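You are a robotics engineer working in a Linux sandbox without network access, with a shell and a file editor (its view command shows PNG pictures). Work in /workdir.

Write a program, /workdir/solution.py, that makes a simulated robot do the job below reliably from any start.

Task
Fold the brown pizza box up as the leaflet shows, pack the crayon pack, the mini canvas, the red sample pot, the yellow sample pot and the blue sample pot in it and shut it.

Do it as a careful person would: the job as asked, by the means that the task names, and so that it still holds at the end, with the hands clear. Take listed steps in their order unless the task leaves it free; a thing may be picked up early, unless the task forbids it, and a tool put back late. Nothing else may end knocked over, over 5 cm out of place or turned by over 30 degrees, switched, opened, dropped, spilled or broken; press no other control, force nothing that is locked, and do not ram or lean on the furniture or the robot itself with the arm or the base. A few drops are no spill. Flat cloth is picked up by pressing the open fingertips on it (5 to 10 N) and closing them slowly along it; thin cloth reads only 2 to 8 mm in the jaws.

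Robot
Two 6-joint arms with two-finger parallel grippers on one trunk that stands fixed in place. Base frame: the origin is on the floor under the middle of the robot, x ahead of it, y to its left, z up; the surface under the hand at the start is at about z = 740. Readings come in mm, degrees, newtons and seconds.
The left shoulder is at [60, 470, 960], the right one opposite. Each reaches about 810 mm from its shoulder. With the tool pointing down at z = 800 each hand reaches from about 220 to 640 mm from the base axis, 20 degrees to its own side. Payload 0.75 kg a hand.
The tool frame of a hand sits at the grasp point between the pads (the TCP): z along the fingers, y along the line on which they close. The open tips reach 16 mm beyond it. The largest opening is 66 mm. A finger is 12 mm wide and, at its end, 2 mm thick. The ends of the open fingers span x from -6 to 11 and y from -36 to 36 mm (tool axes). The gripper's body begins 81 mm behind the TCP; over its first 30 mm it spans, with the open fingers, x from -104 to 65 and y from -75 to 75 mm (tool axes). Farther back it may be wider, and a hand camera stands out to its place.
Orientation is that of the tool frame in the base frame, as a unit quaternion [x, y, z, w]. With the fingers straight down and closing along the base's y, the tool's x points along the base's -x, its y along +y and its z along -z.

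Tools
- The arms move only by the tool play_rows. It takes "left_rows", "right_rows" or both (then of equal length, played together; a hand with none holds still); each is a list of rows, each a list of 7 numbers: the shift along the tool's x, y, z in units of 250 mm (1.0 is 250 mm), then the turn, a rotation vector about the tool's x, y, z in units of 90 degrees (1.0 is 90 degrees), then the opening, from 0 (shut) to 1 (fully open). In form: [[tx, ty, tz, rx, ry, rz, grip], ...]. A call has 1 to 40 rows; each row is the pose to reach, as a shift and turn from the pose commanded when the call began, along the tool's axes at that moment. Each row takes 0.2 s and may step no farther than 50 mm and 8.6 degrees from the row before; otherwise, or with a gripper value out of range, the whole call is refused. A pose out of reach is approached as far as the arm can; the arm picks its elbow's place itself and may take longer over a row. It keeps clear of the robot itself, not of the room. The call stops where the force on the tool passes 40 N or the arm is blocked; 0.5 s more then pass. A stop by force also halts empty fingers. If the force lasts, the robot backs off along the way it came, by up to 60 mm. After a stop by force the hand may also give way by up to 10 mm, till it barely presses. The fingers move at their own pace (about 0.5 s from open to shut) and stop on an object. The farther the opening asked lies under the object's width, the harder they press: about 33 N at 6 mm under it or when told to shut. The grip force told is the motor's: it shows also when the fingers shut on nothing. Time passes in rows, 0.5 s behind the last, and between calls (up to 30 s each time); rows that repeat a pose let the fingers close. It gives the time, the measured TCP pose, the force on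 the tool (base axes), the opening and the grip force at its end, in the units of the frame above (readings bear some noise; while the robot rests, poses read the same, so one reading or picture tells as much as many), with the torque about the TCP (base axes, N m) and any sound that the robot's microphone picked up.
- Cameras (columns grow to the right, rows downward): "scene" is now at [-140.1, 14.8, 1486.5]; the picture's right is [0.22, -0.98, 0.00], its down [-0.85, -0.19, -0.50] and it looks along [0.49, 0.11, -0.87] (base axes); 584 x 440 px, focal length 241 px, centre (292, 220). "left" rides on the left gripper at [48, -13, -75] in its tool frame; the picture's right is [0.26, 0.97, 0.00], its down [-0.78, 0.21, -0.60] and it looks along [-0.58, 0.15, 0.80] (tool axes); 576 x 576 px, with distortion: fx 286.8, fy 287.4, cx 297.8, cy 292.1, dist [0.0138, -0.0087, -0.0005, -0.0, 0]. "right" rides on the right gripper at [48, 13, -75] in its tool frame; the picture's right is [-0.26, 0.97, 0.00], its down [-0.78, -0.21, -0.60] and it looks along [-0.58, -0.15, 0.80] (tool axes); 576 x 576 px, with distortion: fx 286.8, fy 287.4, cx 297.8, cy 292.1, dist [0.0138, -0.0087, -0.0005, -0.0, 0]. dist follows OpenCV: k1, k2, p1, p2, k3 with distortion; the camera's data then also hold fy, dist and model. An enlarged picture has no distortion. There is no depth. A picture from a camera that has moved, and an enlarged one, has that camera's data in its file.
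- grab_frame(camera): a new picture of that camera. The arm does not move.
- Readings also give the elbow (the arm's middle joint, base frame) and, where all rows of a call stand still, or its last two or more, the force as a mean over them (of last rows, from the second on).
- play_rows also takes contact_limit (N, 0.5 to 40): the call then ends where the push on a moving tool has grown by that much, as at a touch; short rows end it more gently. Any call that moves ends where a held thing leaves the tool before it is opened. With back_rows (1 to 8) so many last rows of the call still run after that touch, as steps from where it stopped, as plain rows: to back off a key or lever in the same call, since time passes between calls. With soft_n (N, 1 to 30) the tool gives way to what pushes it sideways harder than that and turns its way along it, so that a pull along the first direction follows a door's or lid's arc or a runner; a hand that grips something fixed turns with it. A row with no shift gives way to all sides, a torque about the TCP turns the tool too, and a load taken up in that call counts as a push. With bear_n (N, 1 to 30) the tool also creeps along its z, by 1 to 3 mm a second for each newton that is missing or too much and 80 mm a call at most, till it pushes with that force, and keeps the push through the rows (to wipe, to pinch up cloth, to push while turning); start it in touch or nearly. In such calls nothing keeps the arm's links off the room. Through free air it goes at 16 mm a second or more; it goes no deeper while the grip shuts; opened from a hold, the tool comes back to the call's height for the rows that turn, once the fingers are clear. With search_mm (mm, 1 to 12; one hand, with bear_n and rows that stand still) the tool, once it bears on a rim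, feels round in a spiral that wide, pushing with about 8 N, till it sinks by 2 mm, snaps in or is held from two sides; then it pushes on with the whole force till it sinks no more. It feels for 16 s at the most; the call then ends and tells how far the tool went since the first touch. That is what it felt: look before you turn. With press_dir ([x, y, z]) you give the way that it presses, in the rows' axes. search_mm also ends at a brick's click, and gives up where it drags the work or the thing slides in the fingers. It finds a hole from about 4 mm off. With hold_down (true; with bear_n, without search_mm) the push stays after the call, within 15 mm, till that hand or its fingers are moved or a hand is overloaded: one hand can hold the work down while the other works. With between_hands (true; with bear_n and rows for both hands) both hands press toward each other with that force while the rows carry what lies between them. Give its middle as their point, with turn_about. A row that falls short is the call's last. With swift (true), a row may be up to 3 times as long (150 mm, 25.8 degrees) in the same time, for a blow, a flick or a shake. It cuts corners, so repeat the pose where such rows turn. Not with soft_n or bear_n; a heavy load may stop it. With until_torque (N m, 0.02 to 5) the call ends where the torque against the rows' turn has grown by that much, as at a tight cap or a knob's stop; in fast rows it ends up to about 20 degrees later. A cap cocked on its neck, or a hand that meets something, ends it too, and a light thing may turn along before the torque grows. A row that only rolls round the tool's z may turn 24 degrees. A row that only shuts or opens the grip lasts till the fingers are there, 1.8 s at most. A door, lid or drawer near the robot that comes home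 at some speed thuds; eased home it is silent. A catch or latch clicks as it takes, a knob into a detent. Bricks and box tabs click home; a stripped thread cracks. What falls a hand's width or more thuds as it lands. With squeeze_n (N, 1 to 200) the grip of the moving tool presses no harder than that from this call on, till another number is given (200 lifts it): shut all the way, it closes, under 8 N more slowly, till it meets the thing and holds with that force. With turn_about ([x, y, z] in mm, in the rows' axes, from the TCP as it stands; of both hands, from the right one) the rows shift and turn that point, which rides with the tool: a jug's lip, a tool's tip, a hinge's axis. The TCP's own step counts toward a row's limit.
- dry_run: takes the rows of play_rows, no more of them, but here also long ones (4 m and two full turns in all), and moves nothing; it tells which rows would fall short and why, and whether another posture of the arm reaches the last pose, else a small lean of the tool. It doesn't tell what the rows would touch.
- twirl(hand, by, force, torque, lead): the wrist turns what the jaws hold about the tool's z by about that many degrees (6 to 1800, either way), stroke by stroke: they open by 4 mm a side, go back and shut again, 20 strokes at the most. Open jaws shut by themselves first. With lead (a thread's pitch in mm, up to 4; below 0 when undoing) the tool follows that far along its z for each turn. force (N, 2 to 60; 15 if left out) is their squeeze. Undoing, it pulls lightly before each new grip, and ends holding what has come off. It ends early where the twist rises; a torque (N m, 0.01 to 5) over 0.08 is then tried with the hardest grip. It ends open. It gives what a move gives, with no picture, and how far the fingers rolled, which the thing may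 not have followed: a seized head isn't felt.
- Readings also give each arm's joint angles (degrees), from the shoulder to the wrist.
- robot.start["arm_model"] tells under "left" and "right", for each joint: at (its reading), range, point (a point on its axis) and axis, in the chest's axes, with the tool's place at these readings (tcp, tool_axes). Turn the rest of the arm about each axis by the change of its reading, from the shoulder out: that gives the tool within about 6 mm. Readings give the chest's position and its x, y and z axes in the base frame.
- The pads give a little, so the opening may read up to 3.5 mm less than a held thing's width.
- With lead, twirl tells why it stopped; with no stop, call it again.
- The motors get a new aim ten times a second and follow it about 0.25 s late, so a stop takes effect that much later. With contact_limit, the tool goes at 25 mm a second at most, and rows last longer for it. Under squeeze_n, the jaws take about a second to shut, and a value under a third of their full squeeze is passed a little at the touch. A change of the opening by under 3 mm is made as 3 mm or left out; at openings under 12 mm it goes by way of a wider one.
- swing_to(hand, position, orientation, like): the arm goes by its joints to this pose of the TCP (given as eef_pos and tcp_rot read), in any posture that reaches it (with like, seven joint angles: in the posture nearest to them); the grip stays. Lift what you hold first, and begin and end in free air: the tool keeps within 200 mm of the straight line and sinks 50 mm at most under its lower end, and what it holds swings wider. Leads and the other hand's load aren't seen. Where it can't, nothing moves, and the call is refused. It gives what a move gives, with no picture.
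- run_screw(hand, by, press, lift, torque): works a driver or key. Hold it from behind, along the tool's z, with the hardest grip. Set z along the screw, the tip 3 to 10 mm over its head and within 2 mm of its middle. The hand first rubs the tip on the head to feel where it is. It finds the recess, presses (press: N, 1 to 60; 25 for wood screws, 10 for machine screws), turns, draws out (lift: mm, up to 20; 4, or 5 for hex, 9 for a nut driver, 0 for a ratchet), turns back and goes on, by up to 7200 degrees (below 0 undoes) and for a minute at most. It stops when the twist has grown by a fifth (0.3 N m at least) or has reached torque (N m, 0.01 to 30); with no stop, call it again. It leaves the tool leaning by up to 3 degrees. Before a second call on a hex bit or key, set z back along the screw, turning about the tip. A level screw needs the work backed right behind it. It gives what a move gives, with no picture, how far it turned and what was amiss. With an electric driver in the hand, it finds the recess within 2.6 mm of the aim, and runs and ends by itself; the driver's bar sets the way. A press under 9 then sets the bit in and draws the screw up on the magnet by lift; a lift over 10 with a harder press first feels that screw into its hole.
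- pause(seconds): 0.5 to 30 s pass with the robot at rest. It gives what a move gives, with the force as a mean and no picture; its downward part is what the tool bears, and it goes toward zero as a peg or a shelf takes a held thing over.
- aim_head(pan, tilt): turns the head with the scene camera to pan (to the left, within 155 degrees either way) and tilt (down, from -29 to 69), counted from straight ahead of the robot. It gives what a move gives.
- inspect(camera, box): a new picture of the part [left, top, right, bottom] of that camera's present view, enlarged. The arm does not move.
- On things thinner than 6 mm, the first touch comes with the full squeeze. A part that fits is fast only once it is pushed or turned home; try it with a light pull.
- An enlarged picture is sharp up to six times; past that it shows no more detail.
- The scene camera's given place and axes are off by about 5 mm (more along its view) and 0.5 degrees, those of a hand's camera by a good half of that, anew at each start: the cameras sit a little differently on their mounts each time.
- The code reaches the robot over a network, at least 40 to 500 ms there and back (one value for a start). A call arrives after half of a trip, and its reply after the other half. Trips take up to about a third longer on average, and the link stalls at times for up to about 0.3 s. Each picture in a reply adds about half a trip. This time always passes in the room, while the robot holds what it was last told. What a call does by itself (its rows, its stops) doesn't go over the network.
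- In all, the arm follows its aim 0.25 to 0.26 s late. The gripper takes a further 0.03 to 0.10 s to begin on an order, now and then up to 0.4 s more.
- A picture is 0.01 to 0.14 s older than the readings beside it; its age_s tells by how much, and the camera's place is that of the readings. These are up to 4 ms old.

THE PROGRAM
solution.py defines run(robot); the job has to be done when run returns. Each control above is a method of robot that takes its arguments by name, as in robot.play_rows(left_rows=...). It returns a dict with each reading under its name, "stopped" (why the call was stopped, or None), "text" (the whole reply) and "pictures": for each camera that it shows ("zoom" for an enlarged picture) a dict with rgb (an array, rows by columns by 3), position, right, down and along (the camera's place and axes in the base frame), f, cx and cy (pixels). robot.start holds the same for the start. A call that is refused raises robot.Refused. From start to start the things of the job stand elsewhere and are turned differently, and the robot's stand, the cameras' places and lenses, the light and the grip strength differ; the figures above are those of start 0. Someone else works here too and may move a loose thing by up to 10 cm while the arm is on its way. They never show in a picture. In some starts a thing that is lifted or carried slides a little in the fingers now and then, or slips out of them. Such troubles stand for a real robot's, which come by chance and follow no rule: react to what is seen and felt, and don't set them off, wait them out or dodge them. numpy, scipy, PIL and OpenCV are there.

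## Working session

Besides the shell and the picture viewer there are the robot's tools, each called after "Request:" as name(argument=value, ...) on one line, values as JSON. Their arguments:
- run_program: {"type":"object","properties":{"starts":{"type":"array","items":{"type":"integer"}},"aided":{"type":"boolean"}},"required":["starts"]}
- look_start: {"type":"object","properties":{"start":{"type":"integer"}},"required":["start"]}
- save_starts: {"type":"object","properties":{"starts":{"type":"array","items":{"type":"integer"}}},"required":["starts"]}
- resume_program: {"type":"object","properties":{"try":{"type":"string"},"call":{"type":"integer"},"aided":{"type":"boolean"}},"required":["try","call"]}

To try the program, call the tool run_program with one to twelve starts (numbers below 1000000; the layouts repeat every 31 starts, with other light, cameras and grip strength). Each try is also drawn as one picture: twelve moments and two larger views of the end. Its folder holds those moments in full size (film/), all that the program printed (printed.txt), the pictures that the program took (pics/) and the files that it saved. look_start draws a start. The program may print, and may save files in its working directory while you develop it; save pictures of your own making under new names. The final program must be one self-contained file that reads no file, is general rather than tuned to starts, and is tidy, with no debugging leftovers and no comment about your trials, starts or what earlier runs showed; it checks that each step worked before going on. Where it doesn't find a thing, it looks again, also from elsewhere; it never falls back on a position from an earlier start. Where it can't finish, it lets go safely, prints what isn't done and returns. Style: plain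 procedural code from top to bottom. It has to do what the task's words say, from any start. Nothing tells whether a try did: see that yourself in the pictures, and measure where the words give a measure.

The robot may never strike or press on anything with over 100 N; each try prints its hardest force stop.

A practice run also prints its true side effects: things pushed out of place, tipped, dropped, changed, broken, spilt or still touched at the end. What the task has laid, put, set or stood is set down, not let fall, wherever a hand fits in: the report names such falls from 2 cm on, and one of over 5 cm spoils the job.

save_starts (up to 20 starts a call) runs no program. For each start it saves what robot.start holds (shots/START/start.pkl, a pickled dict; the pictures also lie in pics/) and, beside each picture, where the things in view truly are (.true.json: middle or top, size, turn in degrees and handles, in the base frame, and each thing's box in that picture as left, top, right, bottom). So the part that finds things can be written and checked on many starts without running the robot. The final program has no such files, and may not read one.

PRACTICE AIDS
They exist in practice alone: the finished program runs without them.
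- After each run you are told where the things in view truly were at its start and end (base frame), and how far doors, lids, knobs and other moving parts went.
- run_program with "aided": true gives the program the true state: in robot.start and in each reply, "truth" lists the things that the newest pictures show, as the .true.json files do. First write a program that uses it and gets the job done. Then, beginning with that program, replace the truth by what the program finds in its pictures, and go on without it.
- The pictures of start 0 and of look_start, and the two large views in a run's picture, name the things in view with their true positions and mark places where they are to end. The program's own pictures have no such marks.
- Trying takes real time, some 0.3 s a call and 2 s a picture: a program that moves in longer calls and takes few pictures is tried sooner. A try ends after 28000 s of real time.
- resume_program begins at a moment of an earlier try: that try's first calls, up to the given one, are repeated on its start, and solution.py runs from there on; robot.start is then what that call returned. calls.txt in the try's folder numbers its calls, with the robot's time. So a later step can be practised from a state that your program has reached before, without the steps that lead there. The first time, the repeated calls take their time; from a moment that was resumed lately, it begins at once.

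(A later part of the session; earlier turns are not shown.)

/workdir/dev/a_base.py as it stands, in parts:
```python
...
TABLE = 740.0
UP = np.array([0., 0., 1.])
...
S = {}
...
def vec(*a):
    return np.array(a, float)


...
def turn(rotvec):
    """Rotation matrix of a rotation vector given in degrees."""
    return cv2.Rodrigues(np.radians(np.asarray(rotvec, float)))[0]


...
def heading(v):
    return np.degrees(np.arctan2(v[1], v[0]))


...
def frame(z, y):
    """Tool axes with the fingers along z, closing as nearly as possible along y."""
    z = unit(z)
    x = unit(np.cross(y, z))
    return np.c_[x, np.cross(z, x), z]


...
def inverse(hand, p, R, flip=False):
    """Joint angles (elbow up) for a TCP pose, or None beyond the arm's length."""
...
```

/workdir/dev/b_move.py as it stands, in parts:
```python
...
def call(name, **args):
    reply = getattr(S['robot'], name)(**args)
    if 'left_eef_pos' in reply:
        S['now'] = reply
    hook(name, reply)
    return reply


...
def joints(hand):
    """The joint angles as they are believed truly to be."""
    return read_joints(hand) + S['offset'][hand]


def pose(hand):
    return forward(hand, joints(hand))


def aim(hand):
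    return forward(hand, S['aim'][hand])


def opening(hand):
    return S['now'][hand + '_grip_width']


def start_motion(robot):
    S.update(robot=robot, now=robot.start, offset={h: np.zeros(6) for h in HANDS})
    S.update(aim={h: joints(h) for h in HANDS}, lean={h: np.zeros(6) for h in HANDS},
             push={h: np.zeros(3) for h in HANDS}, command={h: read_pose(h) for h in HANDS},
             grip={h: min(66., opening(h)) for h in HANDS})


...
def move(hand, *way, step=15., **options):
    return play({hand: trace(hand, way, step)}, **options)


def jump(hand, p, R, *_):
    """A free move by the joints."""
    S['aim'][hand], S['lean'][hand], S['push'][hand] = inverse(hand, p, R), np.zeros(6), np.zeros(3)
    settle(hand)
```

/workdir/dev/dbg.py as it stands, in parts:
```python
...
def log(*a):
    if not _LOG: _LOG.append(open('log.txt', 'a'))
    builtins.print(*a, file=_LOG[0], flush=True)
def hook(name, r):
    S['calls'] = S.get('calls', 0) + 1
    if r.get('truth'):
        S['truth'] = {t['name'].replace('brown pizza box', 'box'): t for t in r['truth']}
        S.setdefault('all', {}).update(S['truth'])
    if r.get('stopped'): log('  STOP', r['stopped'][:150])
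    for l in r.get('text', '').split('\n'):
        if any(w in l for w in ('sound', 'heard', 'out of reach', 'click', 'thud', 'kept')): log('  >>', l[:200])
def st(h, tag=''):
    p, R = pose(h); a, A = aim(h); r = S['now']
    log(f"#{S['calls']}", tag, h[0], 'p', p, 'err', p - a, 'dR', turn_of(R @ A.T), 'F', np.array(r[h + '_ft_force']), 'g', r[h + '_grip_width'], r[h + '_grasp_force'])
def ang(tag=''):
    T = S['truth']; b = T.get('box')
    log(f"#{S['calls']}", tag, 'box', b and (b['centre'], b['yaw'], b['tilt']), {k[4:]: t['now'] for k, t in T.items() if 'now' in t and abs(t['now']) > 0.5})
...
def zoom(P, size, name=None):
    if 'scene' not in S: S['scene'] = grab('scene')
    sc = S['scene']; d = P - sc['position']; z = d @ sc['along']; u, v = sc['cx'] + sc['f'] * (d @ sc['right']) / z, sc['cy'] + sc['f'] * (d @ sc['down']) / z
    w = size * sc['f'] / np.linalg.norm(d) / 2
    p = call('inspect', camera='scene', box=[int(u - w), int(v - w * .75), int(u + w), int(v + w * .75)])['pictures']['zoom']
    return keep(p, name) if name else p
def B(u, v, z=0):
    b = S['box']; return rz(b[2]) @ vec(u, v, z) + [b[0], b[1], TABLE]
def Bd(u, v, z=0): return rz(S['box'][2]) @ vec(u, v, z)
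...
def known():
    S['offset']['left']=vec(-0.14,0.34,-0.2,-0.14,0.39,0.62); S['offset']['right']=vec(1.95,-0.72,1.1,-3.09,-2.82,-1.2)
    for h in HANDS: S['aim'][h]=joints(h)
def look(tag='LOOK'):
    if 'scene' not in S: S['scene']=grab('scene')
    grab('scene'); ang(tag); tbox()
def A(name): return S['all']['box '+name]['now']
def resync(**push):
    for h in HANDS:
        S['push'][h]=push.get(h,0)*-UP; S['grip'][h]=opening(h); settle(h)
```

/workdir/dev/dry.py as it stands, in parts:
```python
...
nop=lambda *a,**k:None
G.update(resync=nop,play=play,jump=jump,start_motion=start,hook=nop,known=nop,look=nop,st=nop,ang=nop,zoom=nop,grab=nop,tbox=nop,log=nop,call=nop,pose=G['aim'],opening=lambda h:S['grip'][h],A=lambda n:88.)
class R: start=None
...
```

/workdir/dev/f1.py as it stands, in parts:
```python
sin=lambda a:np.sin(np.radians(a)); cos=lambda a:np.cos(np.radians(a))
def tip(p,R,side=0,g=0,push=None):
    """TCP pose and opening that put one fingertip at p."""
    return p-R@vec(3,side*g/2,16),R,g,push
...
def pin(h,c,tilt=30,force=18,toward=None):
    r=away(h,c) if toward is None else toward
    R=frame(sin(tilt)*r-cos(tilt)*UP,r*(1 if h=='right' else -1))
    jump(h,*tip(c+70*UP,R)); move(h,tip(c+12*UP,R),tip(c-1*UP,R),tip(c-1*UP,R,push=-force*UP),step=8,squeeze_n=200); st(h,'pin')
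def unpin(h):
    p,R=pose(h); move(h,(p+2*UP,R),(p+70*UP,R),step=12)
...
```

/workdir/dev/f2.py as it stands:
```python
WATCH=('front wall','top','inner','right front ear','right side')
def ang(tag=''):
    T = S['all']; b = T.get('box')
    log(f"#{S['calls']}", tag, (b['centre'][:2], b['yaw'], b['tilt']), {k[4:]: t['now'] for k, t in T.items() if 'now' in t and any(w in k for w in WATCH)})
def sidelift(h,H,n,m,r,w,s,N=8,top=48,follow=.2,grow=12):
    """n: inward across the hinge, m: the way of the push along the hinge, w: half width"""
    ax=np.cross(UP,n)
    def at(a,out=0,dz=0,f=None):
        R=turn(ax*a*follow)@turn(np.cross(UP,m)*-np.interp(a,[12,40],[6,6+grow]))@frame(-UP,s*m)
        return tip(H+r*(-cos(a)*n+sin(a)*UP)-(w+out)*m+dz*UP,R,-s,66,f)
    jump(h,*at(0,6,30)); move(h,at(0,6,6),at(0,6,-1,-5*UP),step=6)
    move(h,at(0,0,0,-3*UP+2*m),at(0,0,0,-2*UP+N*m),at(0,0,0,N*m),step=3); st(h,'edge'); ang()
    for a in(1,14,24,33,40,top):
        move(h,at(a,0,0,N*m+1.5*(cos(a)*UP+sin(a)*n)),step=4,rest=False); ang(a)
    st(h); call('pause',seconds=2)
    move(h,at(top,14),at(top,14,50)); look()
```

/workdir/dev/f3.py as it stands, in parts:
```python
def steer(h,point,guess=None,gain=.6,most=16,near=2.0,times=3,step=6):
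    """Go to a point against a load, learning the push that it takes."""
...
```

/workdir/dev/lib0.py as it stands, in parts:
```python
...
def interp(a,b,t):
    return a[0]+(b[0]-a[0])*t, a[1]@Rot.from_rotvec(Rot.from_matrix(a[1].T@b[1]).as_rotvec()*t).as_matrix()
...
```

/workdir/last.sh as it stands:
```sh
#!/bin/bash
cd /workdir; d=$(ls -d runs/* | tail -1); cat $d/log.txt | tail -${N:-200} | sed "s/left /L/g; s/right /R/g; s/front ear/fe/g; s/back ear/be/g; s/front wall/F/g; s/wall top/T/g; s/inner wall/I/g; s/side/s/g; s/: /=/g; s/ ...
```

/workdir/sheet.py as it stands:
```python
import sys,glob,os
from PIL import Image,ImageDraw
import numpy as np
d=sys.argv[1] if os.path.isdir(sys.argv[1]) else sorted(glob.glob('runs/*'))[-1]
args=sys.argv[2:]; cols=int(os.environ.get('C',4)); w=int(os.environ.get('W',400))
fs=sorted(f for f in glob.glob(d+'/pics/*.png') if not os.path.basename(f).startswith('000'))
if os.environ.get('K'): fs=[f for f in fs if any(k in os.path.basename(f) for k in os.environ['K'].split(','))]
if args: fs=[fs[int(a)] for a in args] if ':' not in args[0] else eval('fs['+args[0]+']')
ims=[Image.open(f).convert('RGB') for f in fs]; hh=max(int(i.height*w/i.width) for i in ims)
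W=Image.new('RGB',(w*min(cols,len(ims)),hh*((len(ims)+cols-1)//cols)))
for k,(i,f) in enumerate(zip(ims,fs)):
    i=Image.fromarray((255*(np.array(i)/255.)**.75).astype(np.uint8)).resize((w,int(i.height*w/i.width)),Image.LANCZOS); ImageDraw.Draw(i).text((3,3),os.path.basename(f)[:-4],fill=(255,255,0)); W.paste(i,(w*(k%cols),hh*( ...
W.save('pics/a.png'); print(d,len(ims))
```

```bash
cd /workdir; ./last.sh | sed 's/LIFT Llid wing//' | cut -c1-200
```

```text
#5 LOOK ([359, -27.0], -11, 0) {back wall=-0.1, lid flap=65, lid=0.2, Rlid wing=63.6, Llid wing=0.5}
 12 25 6 2 8 1 | 0.5 | [1.6 1.9] [3.3 2.7] [-7.2 0.7] [7.5 3.9]
 12 12 6 5 2 0 | 0.3 | [-1.2 0.2] [-7. -0.9] [-15.3 18.3] [8.3 4.9]
 3 0 13 5 8 1 | 2.0 | [ 0.1 -1. ] [ 4.3 -1.3] [-6.7 0.2] [14.8 6.2]
 5.5 25 6 2 2 0 | 2.2 | [-0.2 1.7] [3.7 1.6] [-1.2 1.6] [7.9 2.3]
 5.5 12 13 2 8 0 | 12.6 | [-2.2 0.4] [5.4 0.5] [-7.6 -0.5] [ 5.8 -0.7]
 3 0 9 2 2 1 | 0.4 | [-1.2 -1.2] [8. 1.3] [ 0.5 -1.2] [10. 3.8]
 3 25 6 5 8 0 | 0.6 | [-3. 0.8] [-9.4 -0.8] [-18.6 19. ] [7.3 4.6]
 STOP stopped in row 10 (Lhand)=the force on the tool passed its limit at 40 N (the readings are from after the stop); the commanded pose is now the me
 STOP stopped in row 7 (Lhand)=the force on the tool passed its limit at 41 N (the readings are from after the stop); the commanded pose is now the mea
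 5.5 25 9 5 2 0 | 0.6 | [-0.1 -0.1] [-0.8 -0.1] [-0.1 -0.1] [12.1 5.8]
 5.5 25 9 5 8 1 | 0.6 | [0.1 1.5] [-5.7 0.3] [-15.1 15.6] [9.9 4.7]
 8 12 13 2 2 0 | 0.6 | [0.1 0.6] [6.1 1.1] [-8.9 0.4] [15.7 8.1]
#51 LOOK ([358, -27.0], -13, 0) {back wall=-0.1, lid flap=64.9, lid=0.1, Rlid wing=63.5, Llid wing=0.6}
 STOP stopped in row 5 (Lhand)=the force on the tool passed its limit at 41 N (the readings are from after the stop); the commanded pose is now the mea
 12 25 6 5 8 0 | 0.3 | [-0.9 1.9] [0.3 0.6] [-2.7 5.7] [9.4 5.2]
 8 12 13 5 8 1 | 0.5 | [0.7 0.3] [6.3 0.5] [-5.2 0. ] [15.8 6.5]
 STOP stopped in row 6 (Lhand)=the force on the tool passed its limit at 40 N (the readings are from after the stop); the commanded pose is now the mea
 8 25 6 5 8 1 | 1.1 | [-1.3 1.9] [0.5 0.7] [-2.4 2.7] [7.9 3.7]
 8 25 9 2 2 0 | 1.1 | [-0.8 1.9] [5.2 1.8] [-4.5 -1. ] [11.6 4.9]
 8 25 13 5 2 0 | 13.8 | [-1.1 1.5] [7. 2.2] [-6. -0.1] [8.1 2.5]
 12 0 13 5 2 1 | 0.5 | [-3. -0.3] [10. 2.2] [ 0.2 -0.8] [14.1 7.3]
 12 0 9 2 8 1 | 0.5 | [-0.6 -0.5] [8.4 2.3] [ 1.7 -0.8] [11.6 5.6]
 STOP stopped in row 6 (Lhand)=the force on the tool passed its limit at 42 N (the readings are from after the stop); the commanded pose is now the mea
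 12 25 13 2 2 0 | 0.5 | [0.9 2.2] [-1.4 -0.1] [-2.4 0.2] [16.3 8.1]
 12 12 9 5 8 0 | 0.6 | [0. 0.6] [7.1 1.7] [-0.4 -0.8] [10.8 5.6]
 STOP stopped in row 7 (Lhand)=the force on the tool passed its limit at 40 N (the readings are from after the stop); the commanded pose is now the mea
 5.5 25 13 5 2 1 | 2.5 | [-0.4 1.2] [0. 0.1] [ 0.3 -0.5] [15.3 5.9]
#100 LOOK ([353, -27.0], -16, 0) {back wall=-0.1, lid flap=64.5, lid=0.2, Rlid wing=63.4, Llid wing=2.5}
 5.5 0 13 5 8 0 | 14.6 | [-1.9 -1.1] [ 0.9 -1.5] [-8. -0.5] [ 2.8 -1.7]
 5.5 0 13 5 2 0 | 1.7 | [-2. -1.3] [ 3.4 -0.7] [-7.4 0. ] [14.7 7.3]
 12 0 6 5 8 0 | 1.7 | [-1.4 -0.7] [ 1.1 -1.3] [-0.9 -0.6] [7.7 4.3]
 8 0 9 2 8 0 | 3.0 | [-1.1 -1. ] [3.6 0.2] [-4.3 0.2] [9.5 5.1]
 5.5 12 13 2 2 1 | 15.6 | [-1.3 0.3] [3.3 0.8] [-10.8 1.1] [4. 0.3]
 3 12 13 5 2 1 | 2.2 | [-1.4 -0.1] [ 5.1 -0.1] [-6.9 -1.3] [17. 8.7]
 5.5 12 13 5 8 0 | 2.2 | [-2.7 0.3] [6.8 0.8] [-6.1 -0.4] [16.7 8.6]
 3 0 6 2 2 0 | 2.2 | [-1.3 -0.9] [5.4 0.5] [-0.5 -0.6] [7.2 4.9]
 STOP stopped in row 6 (Lhand)=the force on the tool passed its limit at 50 N (the readings are from after the stop); the commanded pose is now the mea
 12 25 6 5 8 0 | 2.2 | [-0.7 1.8] [0.2 0.7] [-1.2 -0.3] [8. 4.3]
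 3 12 9 5 8 0 | 2.1 | [0.7 0.4] [6.3 0.8] [-1.6 0.4] [11.6 6.2]
#143 LOOK ([349, -27.0], -18, 0) {back wall=-0.1, lid flap=64.3, lid=0.1, Rlid wing=63.3, Llid wing=2.1}
 5.5 25 13 5 8 0 | 13.3 | [0.6 1.2] [2.7 0.6] [-13.3 5.5] [ 3.3 -0.2]
 8 12 6 2 2 0 | 2.2 | [0.1 0.6] [2.9 0.2] [-1.2 0. ] [8.5 4.5]
 3 0 13 2 8 1 | 3.4 | [-2.2 -0.8] [3.2 0.4] [-10.1 -1.1] [14.2 7.9]
 STOP stopped in row 6 (Lhand)=the force on the tool passed its limit at 44 N (the readings are from after the stop); the commanded pose is now the mea
 12 25 6 5 8 1 | 2.0 | [-0.2 1.7] [-0.4 -0.2] [-0.3 -0.2] [3.9 1.3]
 STOP stopped in row 7 (Lhand)=the force on the tool passed its limit at 40 N (the readings are from after the stop); the commanded pose is now the mea
 5.5 25 13 5 2 1 | 11.8 | [-1.7 1.4] [-0.4 0.2] [ 0.9 -0.2] [ 5.3 -0.1]
 3 12 9 2 2 0 | 2.2 | [-1.2 -0. ] [4.9 1.3] [-5.3 -0.6] [13.1 6.1]
 5.5 25 13 2 8 1 | 13.8 | [-1.9 1.1] [6.8 2.1] [-9.9 -0.4] [6.8 0.9]
 12 0 6 5 2 0 | 1.8 | [-0.7 -0.7] [ 1.5 -0.4] [ 1. -1.] [8.8 6.2]
 8 25 13 2 8 1 | 12.0 | [0.8 1.6] [6.4 2.6] [-10.9 1.2] [5.9 0.4]
 12 12 13 2 2 1 | 1.9 | [-0.6 0.5] [6.7 2.7] [-6.6 -1. ] [17.1 8.1]
#188 LOOK ([345, -26.0], -20, 0) {back wall=-0.1, lid flap=64.2, lid=0.2, Rlid wing=63.2, Llid wing=1.9}
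 12 25 6 5 8 1 | 2.5 | [0.8 1.3] [-5.5 0.4] [-20. 25.6] [5.6 2.2]
 8 0 6 2 8 1 | 3.6 | [-2. -0.7] [2.1 0.3] [-1.8 -0.1] [7.1 5.2]
 3 25 13 5 8 0 | 14.4 | [-0.1 0.9] [3. 0.6] [-12.8 6.5] [ 2.8 -0.8]
 8 12 9 2 8 1 | 14.0 | [-2.1 0.1] [ 3.2 -0.1] [-6.2 -0.8] [3.3 0.3]
 3 12 9 5 8 0 | 15.9 | [-0.5 -0.1] [ 2.4 -1. ] [-7.4 4.1] [3.2 0.5]
 12 12 13 2 2 1 | 2.3 | [-2.2 0.5] [5.6 1.5] [-8.8 0.1] [8.5 3.3]
 12 0 9 5 2 0 | 3.1 | [-1.3 -0.6] [ 4.2 -0.5] [-1.3 -1. ] [10.5 4.5]
 3 12 6 5 8 1 | 3.1 | [-0.6 -0.3] [3.6 0.2] [-0.2 -0.3] [10.1 4.5]
 12 25 9 2 2 0 | 14.4 | [-1. 1.8] [5.8 2.3] [-4.7 1.8] [5.9 2.2]
 12 12 13 2 2 0 | 4.0 | [-0.4 0.7] [6.5 2.4] [-9.4 0.5] [15.3 8.5]
#229 LOOK ([342, -26.0], -22, 0) {back wall=-0.1, lid flap=64.1, lid=0.2, Rlid wing=63.1, Llid wing=4.0}
 3 12 13 5 8 1 | 17.6 | [-0.3 -0.5] [ 0.9 -1.3] [-10.9 5.3] [3.9 0.7]
 3 25 6 5 2 0 | 15.2 | [-0.2 0.8] [1.6 0.1] [-4. 3.2] [ 2.4 -0.1]
 12 0 9 2 8 1 | 17.6 | [-2.7 -1.1] [3.2 0.5] [-5.8 -0.2] [3.7 1.4]
 8 25 6 5 8 1 | 13.0 | [-0.6 1.5] [-7.7 -0.6] [-18.9 20. ] [ 1.5 -1.5]
 12 0 9 5 2 1 | 16.1 | [-1.6 -0.5] [ 2. -1.1] [-5.5 -0.8] [ 3.1 -1.6]
 3 25 13 2 8 1 | 16.5 | [0.7 1.3] [2.4 0.3] [-10. 1.7] [3.9 1.1]
 8 25 13 2 2 0 | 15.3 | [0. 1.6] [3.4 1.9] [-9.4 1.5] [4. 0.7]
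 5.5 0 13 2 8 1 | 18.2 | [ 0.1 -1.1] [4.1 0.3] [-9.7 -1.2] [4.5 1. ]
 12 25 6 5 2 1 | 13.5 | [1.5 1.6] [-5.2 0.3] [-19.6 20.8] [3.6 0.4]
 8 25 9 5 8 0 | 17.7 | [0.2 1.2] [4.3 0.9] [-4.1 1. ] [4.8 0.5]
#270 LOOK ([340, -25.0], -24, 0) {back wall=-0.1, lid flap=64, lid=0.2, Rlid wing=63, Llid wing=5.5}
 8 12 6 2 8 1 | 16.1 | [0.2 0.1] [-1.6 -1.1] [-10.3 6.8] [-1.3 -2.3]
 8 0 13 2 8 0 | 17.4 | [-1.3 -1.3] [ 0. -1.2] [-11.9 0.1] [ 0.7 -2.4]
 8 12 6 5 2 0 | 15.6 | [-2.2 0. ] [0.4 0.3] [-5.5 1.7] [-0.1 -1.7]
 8 25 6 2 2 0 | 16.5 | [0.4 1.4] [-0.1 -0. ] [-10.6 7.8] [ 0.5 -0.8]
 5.5 0 6 2 2 0 | 20.1 | [-1.1 -1.3] [ 0.2 -1.6] [-5. 0.3] [ 0.9 -0.8]
 12 25 6 2 8 0 | 15.5 | [-2.4 1.1] [0.4 0.5] [-8.5 6.1] [ 0.1 -1.5]
 12 0 6 2 8 1 | 19.9 | [-1.2 -1. ] [ 0.9 -1.1] [-4.9 1.3] [ 1.8 -0.4]
 12 12 13 2 2 0 | 19.5 | [-2.7 0.2] [ 3.1 -0.1] [-12.4 1.8] [4.9 0.9]
 5.5 25 9 2 8 0 | 17.3 | [0.1 1.1] [ 2.6 -0.1] [-14. 13.3] [ 3.8 -0.4]
 3 12 13 2 2 0 | 21.6 | [-0.6 -0.5] [5.4 0.6] [-6.7 0. ] [7.3 2.1]
#311 LOOK ([334, -23.0], -26, 0) {back wall=-0.1, lid flap=63.9, lid=0.2, Rlid wing=63, Llid wing=6.9}
runs/048_start1 10
726 1331.5 s grab_frame
```

```bash
cd /workdir && cat >> dev/f3.py <<'E'
def tip_now(h,side):
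    p,R=pose(h); return p+R@vec(3,side*opening(h)/2,16)
def lean_for(h,d):
    """Lead the joints' friction for a motion along d."""
    p,R=aim(h); S['lean'][h]=np.clip((inverse(h,p+d,R,S['aim'][h][4]<0)-S['aim'][h])/.02,-1,1)
def fine():
    T=S['all']; b=np.array(T['box']['centre'][:2]); l=np.array(T['box lid']['centre'][:2])
    S['box']=vec(*b,heading(l-b)-90)
E
cat > dev/e14.py <<'E'
WATCH=('lid','back wall')
def trial(h,v,n,L,s,name,lean,skew,N,down,gap,N2,top=8):
    fine(); H=B(-87.5,v)
    ax=np.cross(UP,n); R=turn(ax*-lean)@frame(-UP*cos(skew)+Bd(0,-1)*sin(skew),s*n)
    def at(x,z,f=None): return tip(H+x*n+z*UP,R,-s,66,f)
    def where():
        e=tip_now(h,-s)-H; return np.r_[e@n+L,e[2]]
    move(h,at(-L-gap,12),at(-L-gap,4),at(-L-gap,-1,-3*UP),step=10); seq=[where()]
    for k in range(5):
        S['aim'][h]=joints(h); p,Q=pose(h); lean_for(h,n)
        move(h,(p,Q,66,N*n-down*UP),step=3); seq.append(where())
        if seq[-1][0]-seq[-2][0]<.6 and seq[-1][1]<seq[0][1]+.5: break
    S['aim'][h]=joints(h); p,Q=pose(h); lean_for(h,n)
    def arc(a,f): return (p+L*(1-cos(a))*n+L*sin(a)*UP,Q,66,f)
    move(h,arc(0,N2*n-2*UP),*[arc(a,N2*(cos(a)*n-sin(a)*UP)+1.5*UP) for a in(2,top)],step=4); a=A(name)
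    log('LIFT',lean,skew,N,down,gap,N2,'|',a,'|',*seq,'->',where())
    move(h,at(-L-10,13),step=15,rest=False)
def run(robot):
    start_motion(robot); hook('',robot.start); known(); resync(right=22); look()
    h='left'; rng=np.random.default_rng(2); c=lambda *a:a[rng.integers(len(a))]
    jump(h,*tip(B(-140,250,80),frame(-UP,-Bd(1,0)),1,66))
    for k in range(24):
        N,down=c((9,4),(12,6),(12,3))
        trial(h,rng.uniform(210,230),Bd(1,0),44,-1,'left lid wing',c(4,6),c(0,12),N,down,c(2,4),c(9,13))
        if k%8==7: look()
E
./mk.sh dev/a_base.py dev/b_move.py dev/dbg.py dev/f1.py dev/f2.py dev/f3.py dev/e14.py
```

```text
(no output)
```

Request:
resume_program(try="runs/047_start1", call=416, aided=true)

```text
start 1: the program ran to its end; ended at 1000 s after 141 calls; force stops 0; side effects: kit box lid is still touched; picture: runs/049_start1/film.png
truly, at the start (base frame, mm): brown pizza box middle [380.0, 59.0, 741.0], turned -8.0 degrees; crayon pack middle [418.0, -220.0, 748.0], turned -6.0 degrees; brown pizza box inside top [380.0, 60.0, 742.0], turned -8.0 degrees; mini canvas middle [317.0, -277.0, 748.0], turned -21.0 degrees; red sample pot middle [566.0, -125.0, 749.0], turned -114.0 degrees; yellow sample pot middle [537.0, -236.0, 749.0], turned -144.0 degrees; blue sample pot middle [608.0, -263.0, 749.0], turned -45.0 degrees; brown pizza box front wall middle [362.0, -61.0, 741.0], turned to -0.0 degrees (shut 90.0, open 0.0); brown pizza box left side middle [264.0, 76.0, 741.0], turned to -0.0 degrees (shut 90.0, open 0.0); brown pizza box wall top middle [358.0, -89.0, 741.0], turned to -0.0 degrees (shut 90.0, open 0.0); brown pizza box left front ear middle [246.0, -44.0, 741.0], turned to -0.0 degrees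 (shut 90.0, open 0.0); brown pizza box right side middle [495.0, 42.0, 741.0], turned to 0.0 degrees (shut 90.0, open 0.0); brown pizza box inner wall middle [354.0, -116.0, 741.0], turned to -0.0 degrees (shut 90.0, open 0.0); brown pizza box back wall middle [397.0, 178.0, 741.0], turned to -0.0 degrees (shut 90.0, open 0.0); brown pizza box right front ear middle [477.0, -78.0, 741.0], turned to -0.0 degrees (shut 90.0, open 0.0); brown pizza box left back ear middle [282.0, 195.0, 741.0], turned to 0.0 degrees (shut 90.0, open 0.0)
truly, at the end (base frame, mm): brown pizza box middle [346.0, -29.0, 741.0], turned -23.0 degrees; brown pizza box inside top [346.0, -27.0, 742.0], turned -23.0 degrees; mini canvas middle [317.0, -277.0, 748.0], turned -21.0 degrees; red sample pot middle [566.0, -125.0, 749.0], turned -114.0 degrees; yellow sample pot middle [537.0, -236.0, 749.0], turned -144.0 degrees; blue sample pot middle [608.0, -263.0, 749.0], turned -45.0 degrees; brown pizza box left lid wing middle [343.0, 236.0, 741.0], turned to 1.0 degrees (shut 90.0, open 0.0); brown pizza box back wall middle [394.0, 82.0, 741.0], turned to -0.1 degrees (shut 90.0, open 0.0); brown pizza box lid middle [441.0, 189.0, 741.0], turned to 0.2 degrees (shut 90.0, open 0.0); brown pizza box right back ear middle [441.0, 31.0, 767.0], turned to 88.8 degrees (shut 90.0, open 0.0); brown pizza box left back ear middle [325.0, 83.0, 767.0], turned to 87.2 degrees (shut 90.0, open 0.0); brown pizza box right lid wing middle [531.0, 154.0, 760.0], turned to 63.3 degrees (shut 90.0, open 0.0); brown pizza box lid flap middle [481.0, 282.0, 761.0], turned to 64.3 degrees (shut 90.0, open 0.0); brown pizza box right side middle [430.0, -65.0, 767.0], turned to 89.3 degrees (shut 90.0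, open 0.0); brown pizza box left side middle [262.0, 8.0, 767.0], turned to 89.3 degrees (shut 90.0, open 0.0); brown pizza box front wall middle [308.0, -116.0, 767.0], turned to 89.5 degrees (shut 90.0, open 0.0)
truly, parts that move: brown pizza box front wall turns from 90 (shut) to 0 (open) degrees: -0 at the start, -0 to 89.5 on the way, 89.5 at the end; brown pizza box left side turns from 90 (shut) to 0 (open) degrees: -0 at the start, -0 to 89.3 on the way, 89.3 at the end; brown pizza box wall top turns from 90 (shut) to 0 (open) degrees: -0 at the start, -0 to 90.9 on the way, 90.9 at the end; brown pizza box left front ear turns from 90 (shut) to 0 (open) degrees: -0 at the start, -0 to -0 on the way, -0 at the end; brown pizza box right side turns from 90 (shut) to 0 (open) degrees: 0 at the start, 0 to 89.3 on the way, 89.3 at the end; brown pizza box inner wall turns from 90 (shut) to 0 (open) degrees: -0 at the start, -0 to -0 on the way, -0 at the end; brown pizza box back wall turns from 90 (shut) to 0 (open) degrees: -0 at the start, -0.1 to -0 on the way, -0.1 at the end; brown pizza box right front ear turns from 90 (shut) to 0 (open) degrees: -0 at the start, -0 to -0 on the way, -0 at the end
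```

```bash
cd /workdir; ./last.sh | sed 's/LIFT//' | cut -c1-200
```

```text
#5 LOOK ([359, -27.0], -11, 0) {back wall=-0.1, lid flap=65, lid=0.2, Rlid wing=63.6, Llid wing=0.5}
 4 0 12 3 4 9 | 6.2 | [-4.5 -2.1] [ 0. -1.1] [ 1.5 -0.8] [ 3.8 -0.9] [ 5.4 -1.8] [ 6.8 -1.9] -> [8.3 3.1]
 6 12 9 4 4 9 | 7.9 | [-3.8 -1. ] [ 0.1 -1. ] [ 0.4 -0.3] [ 0.3 -0.9] -> [2.3 4.4]
 4 0 12 3 4 9 | 7.7 | [-4.1 -2.1] [-0.6 -2.3] [-0.2 -2. ] -> [1. 3.9]
 6 0 12 6 4 13 | 7.2 | [-7. -2.] [ 0.3 -1.6] [ 0.4 -1.9] -> [2.3 3.3]
 4 12 12 3 4 13 | 0.6 | [-5.8 -0.9] [0.1 0.1] [ 0.8 -0.1] [1.5 0.2] [ 2.5 -0.5] [ 3.6 -0.9] -> [21.9 11.9]
 4 0 12 3 2 9 | 5.9 | [-2.3 -2.2] [-0.2 -2. ] [-0.2 -2. ] -> [0. 2.4]
 6 12 12 6 4 13 | 8.3 | [-5.7 -1. ] [ 0.7 -0.3] [ 0.6 -0.4] [ 0.3 -1. ] -> [4.1 5. ]
 4 0 9 4 4 13 | 4.8 | [-3.5 -1.8] [ 0.6 -1.4] [ 0.3 -2. ] -> [2. 1.7]
#55 LOOK ([354, -30.0], -19, 0) {back wall=-0.1, lid flap=64.6, lid=0.2, Rlid wing=63.4, Llid wing=0.8}
 4 12 12 3 2 9 | 3.4 | [-3.4 -0.8] [ 0.3 -0.1] [ 0.5 -0.4] -> [-0. 2.]
 4 12 12 3 4 13 | 8.9 | [-3.7 -0.7] [ 0.5 -0.4] [ 0.7 -0.4] -> [2.9 5.5]
 4 12 12 6 4 9 | 1.0 | [-5.1 -1.2] [ 0.3 -0.8] [ 0.3 -0.8] -> [12.4 10.5]
 4 12 12 3 2 13 | 1.3 | [-1.5 -0.9] [-0.5 -1.1] [ 0. -0.7] -> [18.3 12.4]
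 6 0 9 4 4 13 | 7.6 | [-4.6 -2. ] [ 0.2 -1.6] [ 0.2 -1.9] -> [2.5 3.4]
 4 0 12 6 2 9 | 7.1 | [-3.6 -2.4] [ 0.5 -1.9] [ 0.3 -1.9] -> [1.3 3.1]
 4 12 12 6 2 9 | 6.4 | [-4.1 -0.7] [ 0.1 -0.9] [ 0.5 -0.9] -> [1.4 4. ]
 4 0 12 3 4 13 | 7.1 | [-3.8 -2. ] [ 0.5 -1.9] [ 0.8 -1.9] -> [1.8 3.1]
#96 LOOK ([349, -30.0], -22, 0) {back wall=-0.1, lid flap=64.3, lid=0.2, Rlid wing=63.3, Llid wing=0.6}
 6 12 12 3 2 9 | 5.9 | [-3.3 -1.1] [ 0.1 -0.4] [ 0.7 -0.8] [ 1. -0.7] -> [1.2 4. ]
 4 0 9 4 4 13 | 6.1 | [-3.8 -2.3] [-0. -1.9] [-0. -1.9] -> [1.2 2. ]
 4 12 9 4 4 9 | 7.3 | [-5.3 -1. ] [-0.6 -1.2] [ 0.2 -0.9] [ 0.2 -0.9] -> [0.8 4.6]
 6 0 9 4 4 13 | 5.1 | [-6. -2.] [ 0.2 -1. ] [ 0.4 -1.9] -> [1.3 2.1]
 6 12 12 6 4 9 | 5.7 | [-5.9 -0.8] [-0.3 -0.6] [ 0.2 -0.9] -> [0.6 3.3]
 4 12 12 6 4 13 | 6.1 | [-5.6 -0.9] [ 0.3 -0.9] [ 0.2 -0.9] -> [1.5 3. ]
 4 12 12 6 4 9 | 7.2 | [-3. -1.1] [ 0.5 -0.9] [ 0.4 -1.1] -> [1. 4.1]
 4 12 9 4 2 13 | 5.5 | [-2.8 -1.4] [ 0.7 -0.7] [ 0.8 -0.6] [ 0.8 -0.6] [ 0.8 -0.6] [-0. -1.3] -> [1.3 2.2]
#142 LOOK ([346, -29.0], -23, 0) {back wall=-0.1, lid flap=64.3, lid=0.2, Rlid wing=63.3, Llid wing=1.0}
runs/049_start1 6
557 999.9 s grab_frame
```

```bash
cd /workdir && cat >> dev/f3.py <<'E'
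def feel_edge(h,E,n,R,side,gap=3.5):
    """Slide a fingertip over the table to the card's edge near E."""
    def at(x,z,f=None): return tip(E+x*n+z*UP,R,side,66,f)
    jump(h,*at(-gap,40)); move(h,at(-gap,12),at(-gap,4),at(-gap,-1,-3*UP),step=10); seq=[tip_now(h,side)]
    for k in range(5):
        S['aim'][h]=joints(h); p,Q=pose(h); lean_for(h,n)
        move(h,(p,Q,66,10*n-4.5*UP),step=3); seq.append(tip_now(h,side))
        if (seq[-1]-seq[-2])@n<.6 and seq[-1][2]<seq[0][2]+.5: break
    log('feel',*[np.r_[(q-E)@n,q[2]-TABLE] for q in seq])
    S['aim'][h]=joints(h); lean_for(h,n)
    return seq[-1]
def fold(h,H,n,L,s,skew_dir,skew,top,name=None,N=9,hold=2):
    ax=np.cross(UP,n); R0=frame(-UP*cos(skew)+skew_dir*sin(skew),s*n); R=turn(ax*-6)@R0
    for k in range(4):
        E=feel_edge(h,H-L*n,n,R,-s); H1=E+L*n; Q=pose(h)[1]
        def arc(a,f): return tip(H1-L*cos(a)*n+L*sin(a)*UP,Q,-s,66,f)
        move(h,arc(0,N*n-2*UP),*[arc(a,N*(cos(a)*n-sin(a)*UP)*np.interp(a,[16,45],[1,.6])+1.5*UP) for a in(2,8,16,30,45)],step=4); ang('lift')
        r=np.linalg.norm(tip_now(h,-s)-H1); log('radius',r-L)
        if A(name)>25: break
        move(h,tip(H-(L+12)*n+40*UP,R,-s,66)); look()
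    r=L-14
    def at(x,z,f=None): return tip(H1+x*n+z*UP,R0,-s,66,f)
    way=[at(-20,r),at(0,r)]+[at(-r*cos(a),r*sin(a)+1,-3*UP*(a>120)) for a in np.linspace(115,top,3)]
    move(h,*way,step=7); steer(h,way[-1],most=10); call('pause',seconds=hold); ang('over'); st(h)
    move(h,at(r*.6,r*.85),at(-25,r+2),at(-28,80),step=10); look()
E
cat > dev/e13.py <<'E'
WATCH=('lid','back wall','back ear')
def run(robot):
    start_motion(robot); hook('',robot.start); known(); resync(right=22); look(); fine()
    h='left'
    fold(h,B(-87.5,215),Bd(1,0),44,-1,Bd(0,-1),0,125,name='left lid wing'); fine()
    H=B(0,328.8); n=Bd(0,-1); s=-1; R0=frame(-UP,s*n); r=32
    def at(x,z,f=None): return tip(H+x*n+z*UP,R0,-s,66,f)
    jump(h,*at(-35,80)); move(h,at(-35,30),at(0,30),at(20,24),at(30,12,-3*UP),at(33,4,-6*UP),step=7); call('pause',seconds=3); ang('flat'); st(h)
    move(h,at(20,28),at(-25,32),at(-28,80),step=10); look(); zoom(B(0,200),450)
E
./mk.sh dev/a_base.py dev/b_move.py dev/dbg.py dev/f1.py dev/f2.py dev/f3.py dev/e13.py
```

```text
(no output)
```

Request:
resume_program(try="runs/047_start1", call=416, aided=true)

```text
start 1: the program ran to its end; ended at 851 s after 32 calls; force stops 0; side effects: kit box lid is still touched; picture: runs/050_start1/film.png
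truly, at the start (base frame, mm): brown pizza box middle [380.0, 59.0, 741.0], turned -8.0 degrees; crayon pack middle [418.0, -220.0, 748.0], turned -6.0 degrees; brown pizza box inside top [380.0, 60.0, 742.0], turned -8.0 degrees; mini canvas middle [317.0, -277.0, 748.0], turned -21.0 degrees; red sample pot middle [566.0, -125.0, 749.0], turned -114.0 degrees; yellow sample pot middle [537.0, -236.0, 749.0], turned -144.0 degrees; blue sample pot middle [608.0, -263.0, 749.0], turned -45.0 degrees; brown pizza box front wall middle [362.0, -61.0, 741.0], turned to -0.0 degrees (shut 90.0, open 0.0); brown pizza box left side middle [264.0, 76.0, 741.0], turned to -0.0 degrees (shut 90.0, open 0.0); brown pizza box wall top middle [358.0, -89.0, 741.0], turned to -0.0 degrees (shut 90.0, open 0.0); brown pizza box left front ear middle [246.0, -44.0, 741.0], turned to -0.0 degrees (shut 90.0, open 0.0); brown pizza box right side middle [495.0, 42.0, 741.0], turned to 0.0 degrees (shut 90.0, open 0.0); brown pizza box inner wall middle [354.0, -116.0, 741.0], turned to -0.0 degrees (shut 90.0, open 0.0); brown pizza box back wall middle [397.0, 178.0, 741.0], turned to -0.0 degrees (shut 90.0, open 0.0); brown pizza box right front ear middle [477.0, -78.0, 741.0], turned to -0.0 degrees (shut 90.0, open 0.0); brown pizza box left back ear middle [282.0, 195.0, 741.0], turned to 0.0 degrees (shut 90.0, open 0.0)
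truly, at the end (base frame, mm): brown pizza box middle [360.0, -29.0, 741.0], turned -12.0 degrees; brown pizza box inside top [360.0, -27.0, 742.0], turned -12.0 degrees; mini canvas middle [317.0, -277.0, 748.0], turned -21.0 degrees; red sample pot middle [566.0, -125.0, 749.0], turned -114.0 degrees; yellow sample pot middle [537.0, -236.0, 749.0], turned -144.0 degrees; blue sample pot middle [608.0, -263.0, 749.0], turned -45.0 degrees; brown pizza box back wall middle [385.0, 89.0, 741.0], turned to -0.1 degrees (shut 90.0, open 0.0); brown pizza box lid flap middle [429.0, 289.0, 763.0], turned to 99.7 degrees (shut 90.0, open 0.0); brown pizza box lid middle [410.0, 204.0, 741.0], turned to 0.2 degrees (shut 90.0, open 0.0); brown pizza box right back ear middle [441.0, 49.0, 767.0], turned to 88.9 degrees (shut 90.0, open 0.0); brown pizza box left back ear middle [317.0, 76.0, 767.0], turned to 87.4 degrees (shut 90.0, open 0.0); brown pizza box right lid wing middle [506.0, 187.0, 760.0], turned to 63.5 degrees (shut 90.0, open 0.0); brown pizza box left lid wing middle [318.0, 228.0, 760.0], turned to 68.9 degrees (shut 90.0, open 0.0); brown pizza box right side middle [449.0, -48.0, 767.0], turned to 89.3 degrees (shut 90.0, open 0.0); brown pizza box left side middle [270.0, -9.0, 767.0], turned to 89.3 degrees (shut 90.0, open 0.0); brown pizza box wall top middle [340.0, -119.0, 793.0], turned to 90.9 degrees (shut 90.0, open 0.0)
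truly, parts that move: brown pizza box front wall turns from 90 (shut) to 0 (open) degrees: -0 at the start, -0 to -0 on the way, -0 at the end; brown pizza box left side turns from 90 (shut) to 0 (open) degrees: -0 at the start, -0 to 89.3 on the way, 89.3 at the end; brown pizza box wall top turns from 90 (shut) to 0 (open) degrees: -0 at the start, -0 to 90.9 on the way, 90.9 at the end; brown pizza box left front ear turns from 90 (shut) to 0 (open) degrees: -0 at the start, -0 to -0 on the way, -0 at the end; brown pizza box right side turns from 90 (shut) to 0 (open) degrees: 0 at the start, 0 to 89.3 on the way, 89.3 at the end; brown pizza box inner wall turns from 90 (shut) to 0 (open) degrees: -0 at the start, -0 to -0 on the way, -0 at the end; brown pizza box back wall turns from 90 (shut) to 0 (open) degrees: -0 at the start, -0.2 to -0 on the way, -0.1 at the end; brown pizza box right front ear turns from 90 (shut) to 0 (open) degrees: -0 at the start, -0 to -0 on the way, -0 at the end
```

```bash
cd /workdir; K=zoom C=1 W=700 ./last.sh | cut -c1-200
```

```text
#5 LOOK ([359, -27.0], -11, 0) {back wall=-0.1, lid flap=65, lid=0.2, Rbe=89, Lbe=87.4, Rlid wing=63.6, Llid wing=0.5}
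feel [-4.7 -1.8] [-0.1 -1.1] [ 0.7 -1.7] [ 1.4 -1.4] [ 2. -2.]
#12 lift ([360, -28.0], -12, 0) {back wall=-0.1, lid flap=65, lid=0.2, Rbe=89, Lbe=87.4, Rlid wing=63.6, Llid wing=7.6}
radius -2.358826959185585
#14 LOOK ([360, -28.0], -12, 0) {back wall=-0.1, lid flap=65, lid=0.2, Rbe=89, Lbe=87.4, Rlid wing=63.6, Llid wing=7.6}
feel [-5.2 -1.9] [ 2.4 -0.5] [ 3.6 -0.9] [ 3.3 -1.7]
#20 lift ([360, -29.0], -12, 0) {back wall=-0.1, lid flap=65, lid=0.2, Rbe=89, Lbe=87.4, Rlid wing=63.5, Llid wing=45.5}
radius -1.3695123123562212
#25 over ([360, -29.0], -12, 0) {back wall=-0.2, lid flap=65, lid=0.2, Rbe=88.9, Lbe=87.4, Rlid wing=63.5, Llid wing=118.8}
#25 l p [366.4 193. 780.6] err [-3.3 -0.5 0.8] dR [ 0. 0.2 -1.5] F [-10.8 2.8 3.4] g 66.0 1.4
#27 LOOK ([360, -29.0], -12, 0) {back wall=-0.2, lid flap=65, lid=0.2, Rbe=88.9, Lbe=87.4, Rlid wing=63.5, Llid wing=68.9}
#30 flat ([360, -29.0], -12, 0) {back wall=-0.1, lid flap=172, lid=0.1, Rbe=88.9, Lbe=87.4, Rlid wing=63.5, Llid wing=68.9}
#30 l p [417.8 230.3 759.3] err [-0.2 3. -0.7] dR [ 0.2 0.1 -0.1] F [1.5 1.5 4.1] g 66.0 0.9
#32 LOOK ([360, -29.0], -12, 0) {back wall=-0.1, lid flap=99.7, lid=0.2, Rbe=88.9, Lbe=87.4, Rlid wing=63.5, Llid wing=68.9}
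runs/050_start1 2
448 850.7 s inspect
```

View /workdir/pics/a.png

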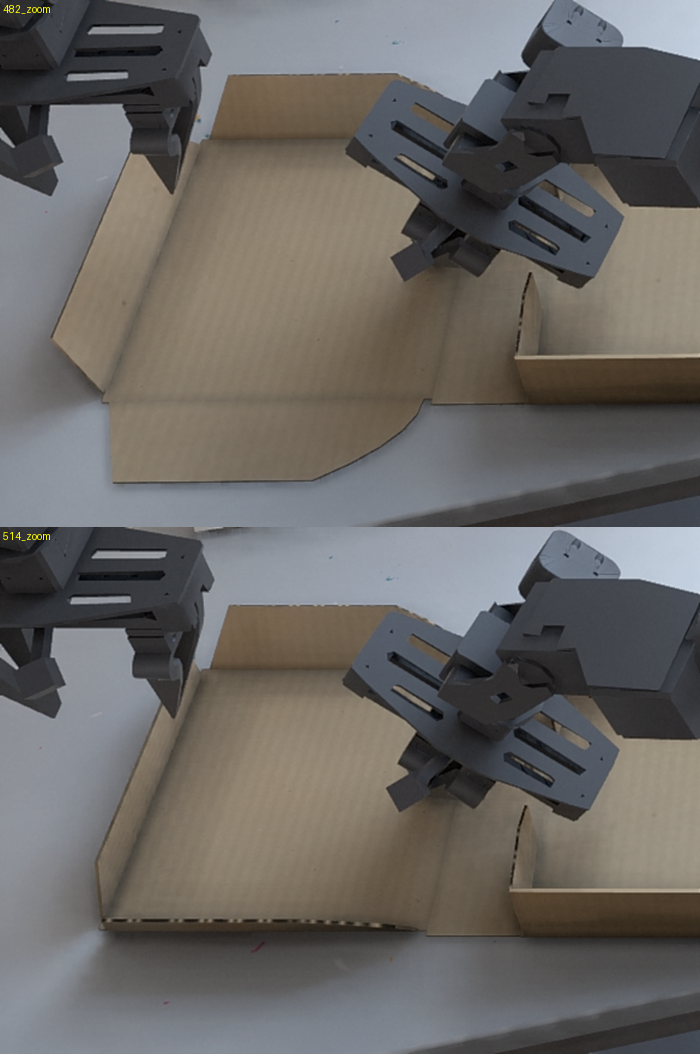

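```bash
cd /workdir && cat > dev/e15.py <<'E'
WATCH=('lid','back wall','back ear')
def run(robot):
    start_motion(robot); hook('',robot.start); known(); resync(right=22); look(); fine()
    unpin('right'); pin('right',B(0,-92,53.5),force=12,tilt=25,toward=Bd(0,1)); look(); fine()
    h='left'; H=B(0,94.6); n=Bd(0,-1); ax=np.cross(UP,n)
    R0=frame(-UP,-n)
    def held(a,g,z=24): 
        Q=turn(ax*a); return tip(H+Q@(-231*n+z*UP),turn(ax*a*.8)@R0,0,g)
    jump(h,*held(0,30,90)); move(h,held(0,30,60),held(0,30)); move(h,held(0,0),squeeze_n=10); ang('grip'); st(h)
    move(h,*[held(a,0) for a in(10,20,30,38)]); call('pause',seconds=2); ang('up'); st(h)
    move(h,held(38,40),squeeze_n=200); ang('let go'); move(h,held(38,40,80)); look(); zoom(B(0,150,50),500)
    def at(x,z,t): return tip(H+x*n+z*UP,turn(ax*-t)@R0)
    jump(h,*at(-260,120,45)); move(h,at(-255,10,45),at(-225,10,45)); ang('under')
    for a in (15,30,50,70,86):
        move(h,at(-210*cos(a)-3*sin(a),210*sin(a)-3*cos(a),45)); ang(a)
    for a in (15,30):
        move(h,at(155*sin(a)-3*cos(a),53+155*cos(a)+3*sin(a),45)); ang(a)
    unpin('right'); pin('right',B(0,-100),force=3,tilt=35,toward=Bd(0,1))
    for a in (45,60,70,75,80,85,90):
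        move(h,at(155*sin(a)-3*cos(a),53+155*cos(a)+3*sin(a),np.interp(a,[30,80],[45,25]))); ang(a); st(h)
        if a in(60,75): zoom(B(0,0,50),400)
    move(h,at(155,54,25)[:3]+(-8*UP,)); ang('press'); st(h)
    move(h,at(155,120,25)); unpin('right'); look(); call('pause',seconds=20); look(); zoom(B(0,0,50),400)
E
./mk.sh dev/a_base.py dev/b_move.py dev/dbg.py dev/f1.py dev/f2.py dev/f3.py dev/e15.py; sed -i 's/G.update(resync=nop,/G.update(fine=nop,resync=nop,/' dev/dry.py; python3 dev/dry.py 360 -29 -12
```

```text
dry ok
```

Request:
resume_program(try="runs/050_start1", call=448, aided=true)

```text
start 1: the program ran to its end; ended at 939 s after 45 calls; force stops 0; side effects: kit canvas on the floor; kit crayons on the floor; picture: runs/051_start1/film.png
truly, at the start (base frame, mm): brown pizza box middle [380.0, 59.0, 741.0], turned -8.0 degrees; crayon pack middle [418.0, -220.0, 748.0], turned -6.0 degrees; brown pizza box inside top [380.0, 60.0, 742.0], turned -8.0 degrees; mini canvas middle [317.0, -277.0, 748.0], turned -21.0 degrees; red sample pot middle [566.0, -125.0, 749.0], turned -114.0 degrees; yellow sample pot middle [537.0, -236.0, 749.0], turned -144.0 degrees; blue sample pot middle [608.0, -263.0, 749.0], turned -45.0 degrees; brown pizza box front wall middle [362.0, -61.0, 741.0], turned to -0.0 degrees (shut 90.0, open 0.0); brown pizza box left side middle [264.0, 76.0, 741.0], turned to -0.0 degrees (shut 90.0, open 0.0); brown pizza box wall top middle [358.0, -89.0, 741.0], turned to -0.0 degrees (shut 90.0, open 0.0); brown pizza box left front ear middle [246.0, -44.0, 741.0], turned to -0.0 degrees (shut 90.0, open 0.0); brown pizza box right side middle [495.0, 42.0, 741.0], turned to 0.0 degrees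 (shut 90.0, open 0.0); brown pizza box inner wall middle [354.0, -116.0, 741.0], turned to -0.0 degrees (shut 90.0, open 0.0); brown pizza box back wall middle [397.0, 178.0, 741.0], turned to -0.0 degrees (shut 90.0, open 0.0); brown pizza box right front ear middle [477.0, -78.0, 741.0], turned to -0.0 degrees (shut 90.0, open 0.0); brown pizza box left back ear middle [282.0, 195.0, 741.0], turned to 0.0 degrees (shut 90.0, open 0.0)
truly, at the end (base frame, mm): brown pizza box middle [313.0, -294.0, 741.0], turned -10.0 degrees; brown pizza box inside top [313.0, -293.0, 742.0], turned -10.0 degrees; yellow sample pot middle [537.0, -236.0, 749.0], turned -144.0 degrees; brown pizza box back wall middle [334.0, -175.0, 742.0], turned to 2.2 degrees (shut 90.0, open 0.0); brown pizza box lid middle [354.0, -60.0, 749.0], turned to 1.9 degrees (shut 90.0, open 0.0); brown pizza box left back ear middle [267.0, -190.0, 767.0], turned to 86.6 degrees (shut 90.0, open 0.0); brown pizza box right back ear middle [392.0, -213.0, 767.0], turned to 88.3 degrees (shut 90.0, open 0.0); brown pizza box left lid wing middle [261.0, -41.0, 769.0], turned to 68.6 degrees (shut 90.0, open 0.0); brown pizza box right lid wing middle [450.0, -74.0, 768.0], turned to 63.2 degrees (shut 90.0, open 0.0); brown pizza box lid flap middle [370.0, 31.0, 778.0], turned to 82.9 degrees (shut 90.0, open 0.0); brown pizza box right side middle [403.0, -310.0, 767.0], turned to 89.5 degrees (shut 90.0, open 0.0); brown pizza box left side middle [223.0, -278.0, 767.0], turned to 89.5 degrees (shut 90.0, open 0.0); brown pizza box wall top middle [297.0, -385.0, 793.0], turned to 93.4 degrees (shut 90.0, open 0.0); brown pizza box inner wall middle [298.0, -382.0, 767.0], turned to 85.7 degrees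 (shut 90.0, open 0.0); brown pizza box front wall middle [297.0, -387.0, 767.0], turned to 89.5 degrees (shut 90.0, open 0.0); box leaflet middle [730.0, 80.0, 873.0], turned -90.0 degrees
truly, parts that move: brown pizza box front wall turns from 90 (shut) to 0 (open) degrees: -0 at the start, -0 to 89.5 on the way, 89.5 at the end; brown pizza box left side turns from 90 (shut) to 0 (open) degrees: -0 at the start, -0 to 89.5 on the way, 89.5 at the end; brown pizza box wall top turns from 90 (shut) to 0 (open) degrees: -0 at the start, -0 to 93.5 on the way, 93.4 at the end; brown pizza box left front ear turns from 90 (shut) to 0 (open) degrees: -0 at the start, -0 to -0 on the way, -0 at the end; brown pizza box right side turns from 90 (shut) to 0 (open) degrees: 0 at the start, 0 to 89.5 on the way, 89.5 at the end; brown pizza box inner wall turns from 90 (shut) to 0 (open) degrees: -0 at the start, -0 to 85.7 on the way, 85.7 at the end; brown pizza box back wall turns from 90 (shut) to 0 (open) degrees: -0 at the start, -0.4 to 21.8 on the way, 2.2 at the end; brown pizza box right front ear turns from 90 (shut) to 0 (open) degrees: -0 at the start, -0 to -0 on the way, -0 at the end
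```

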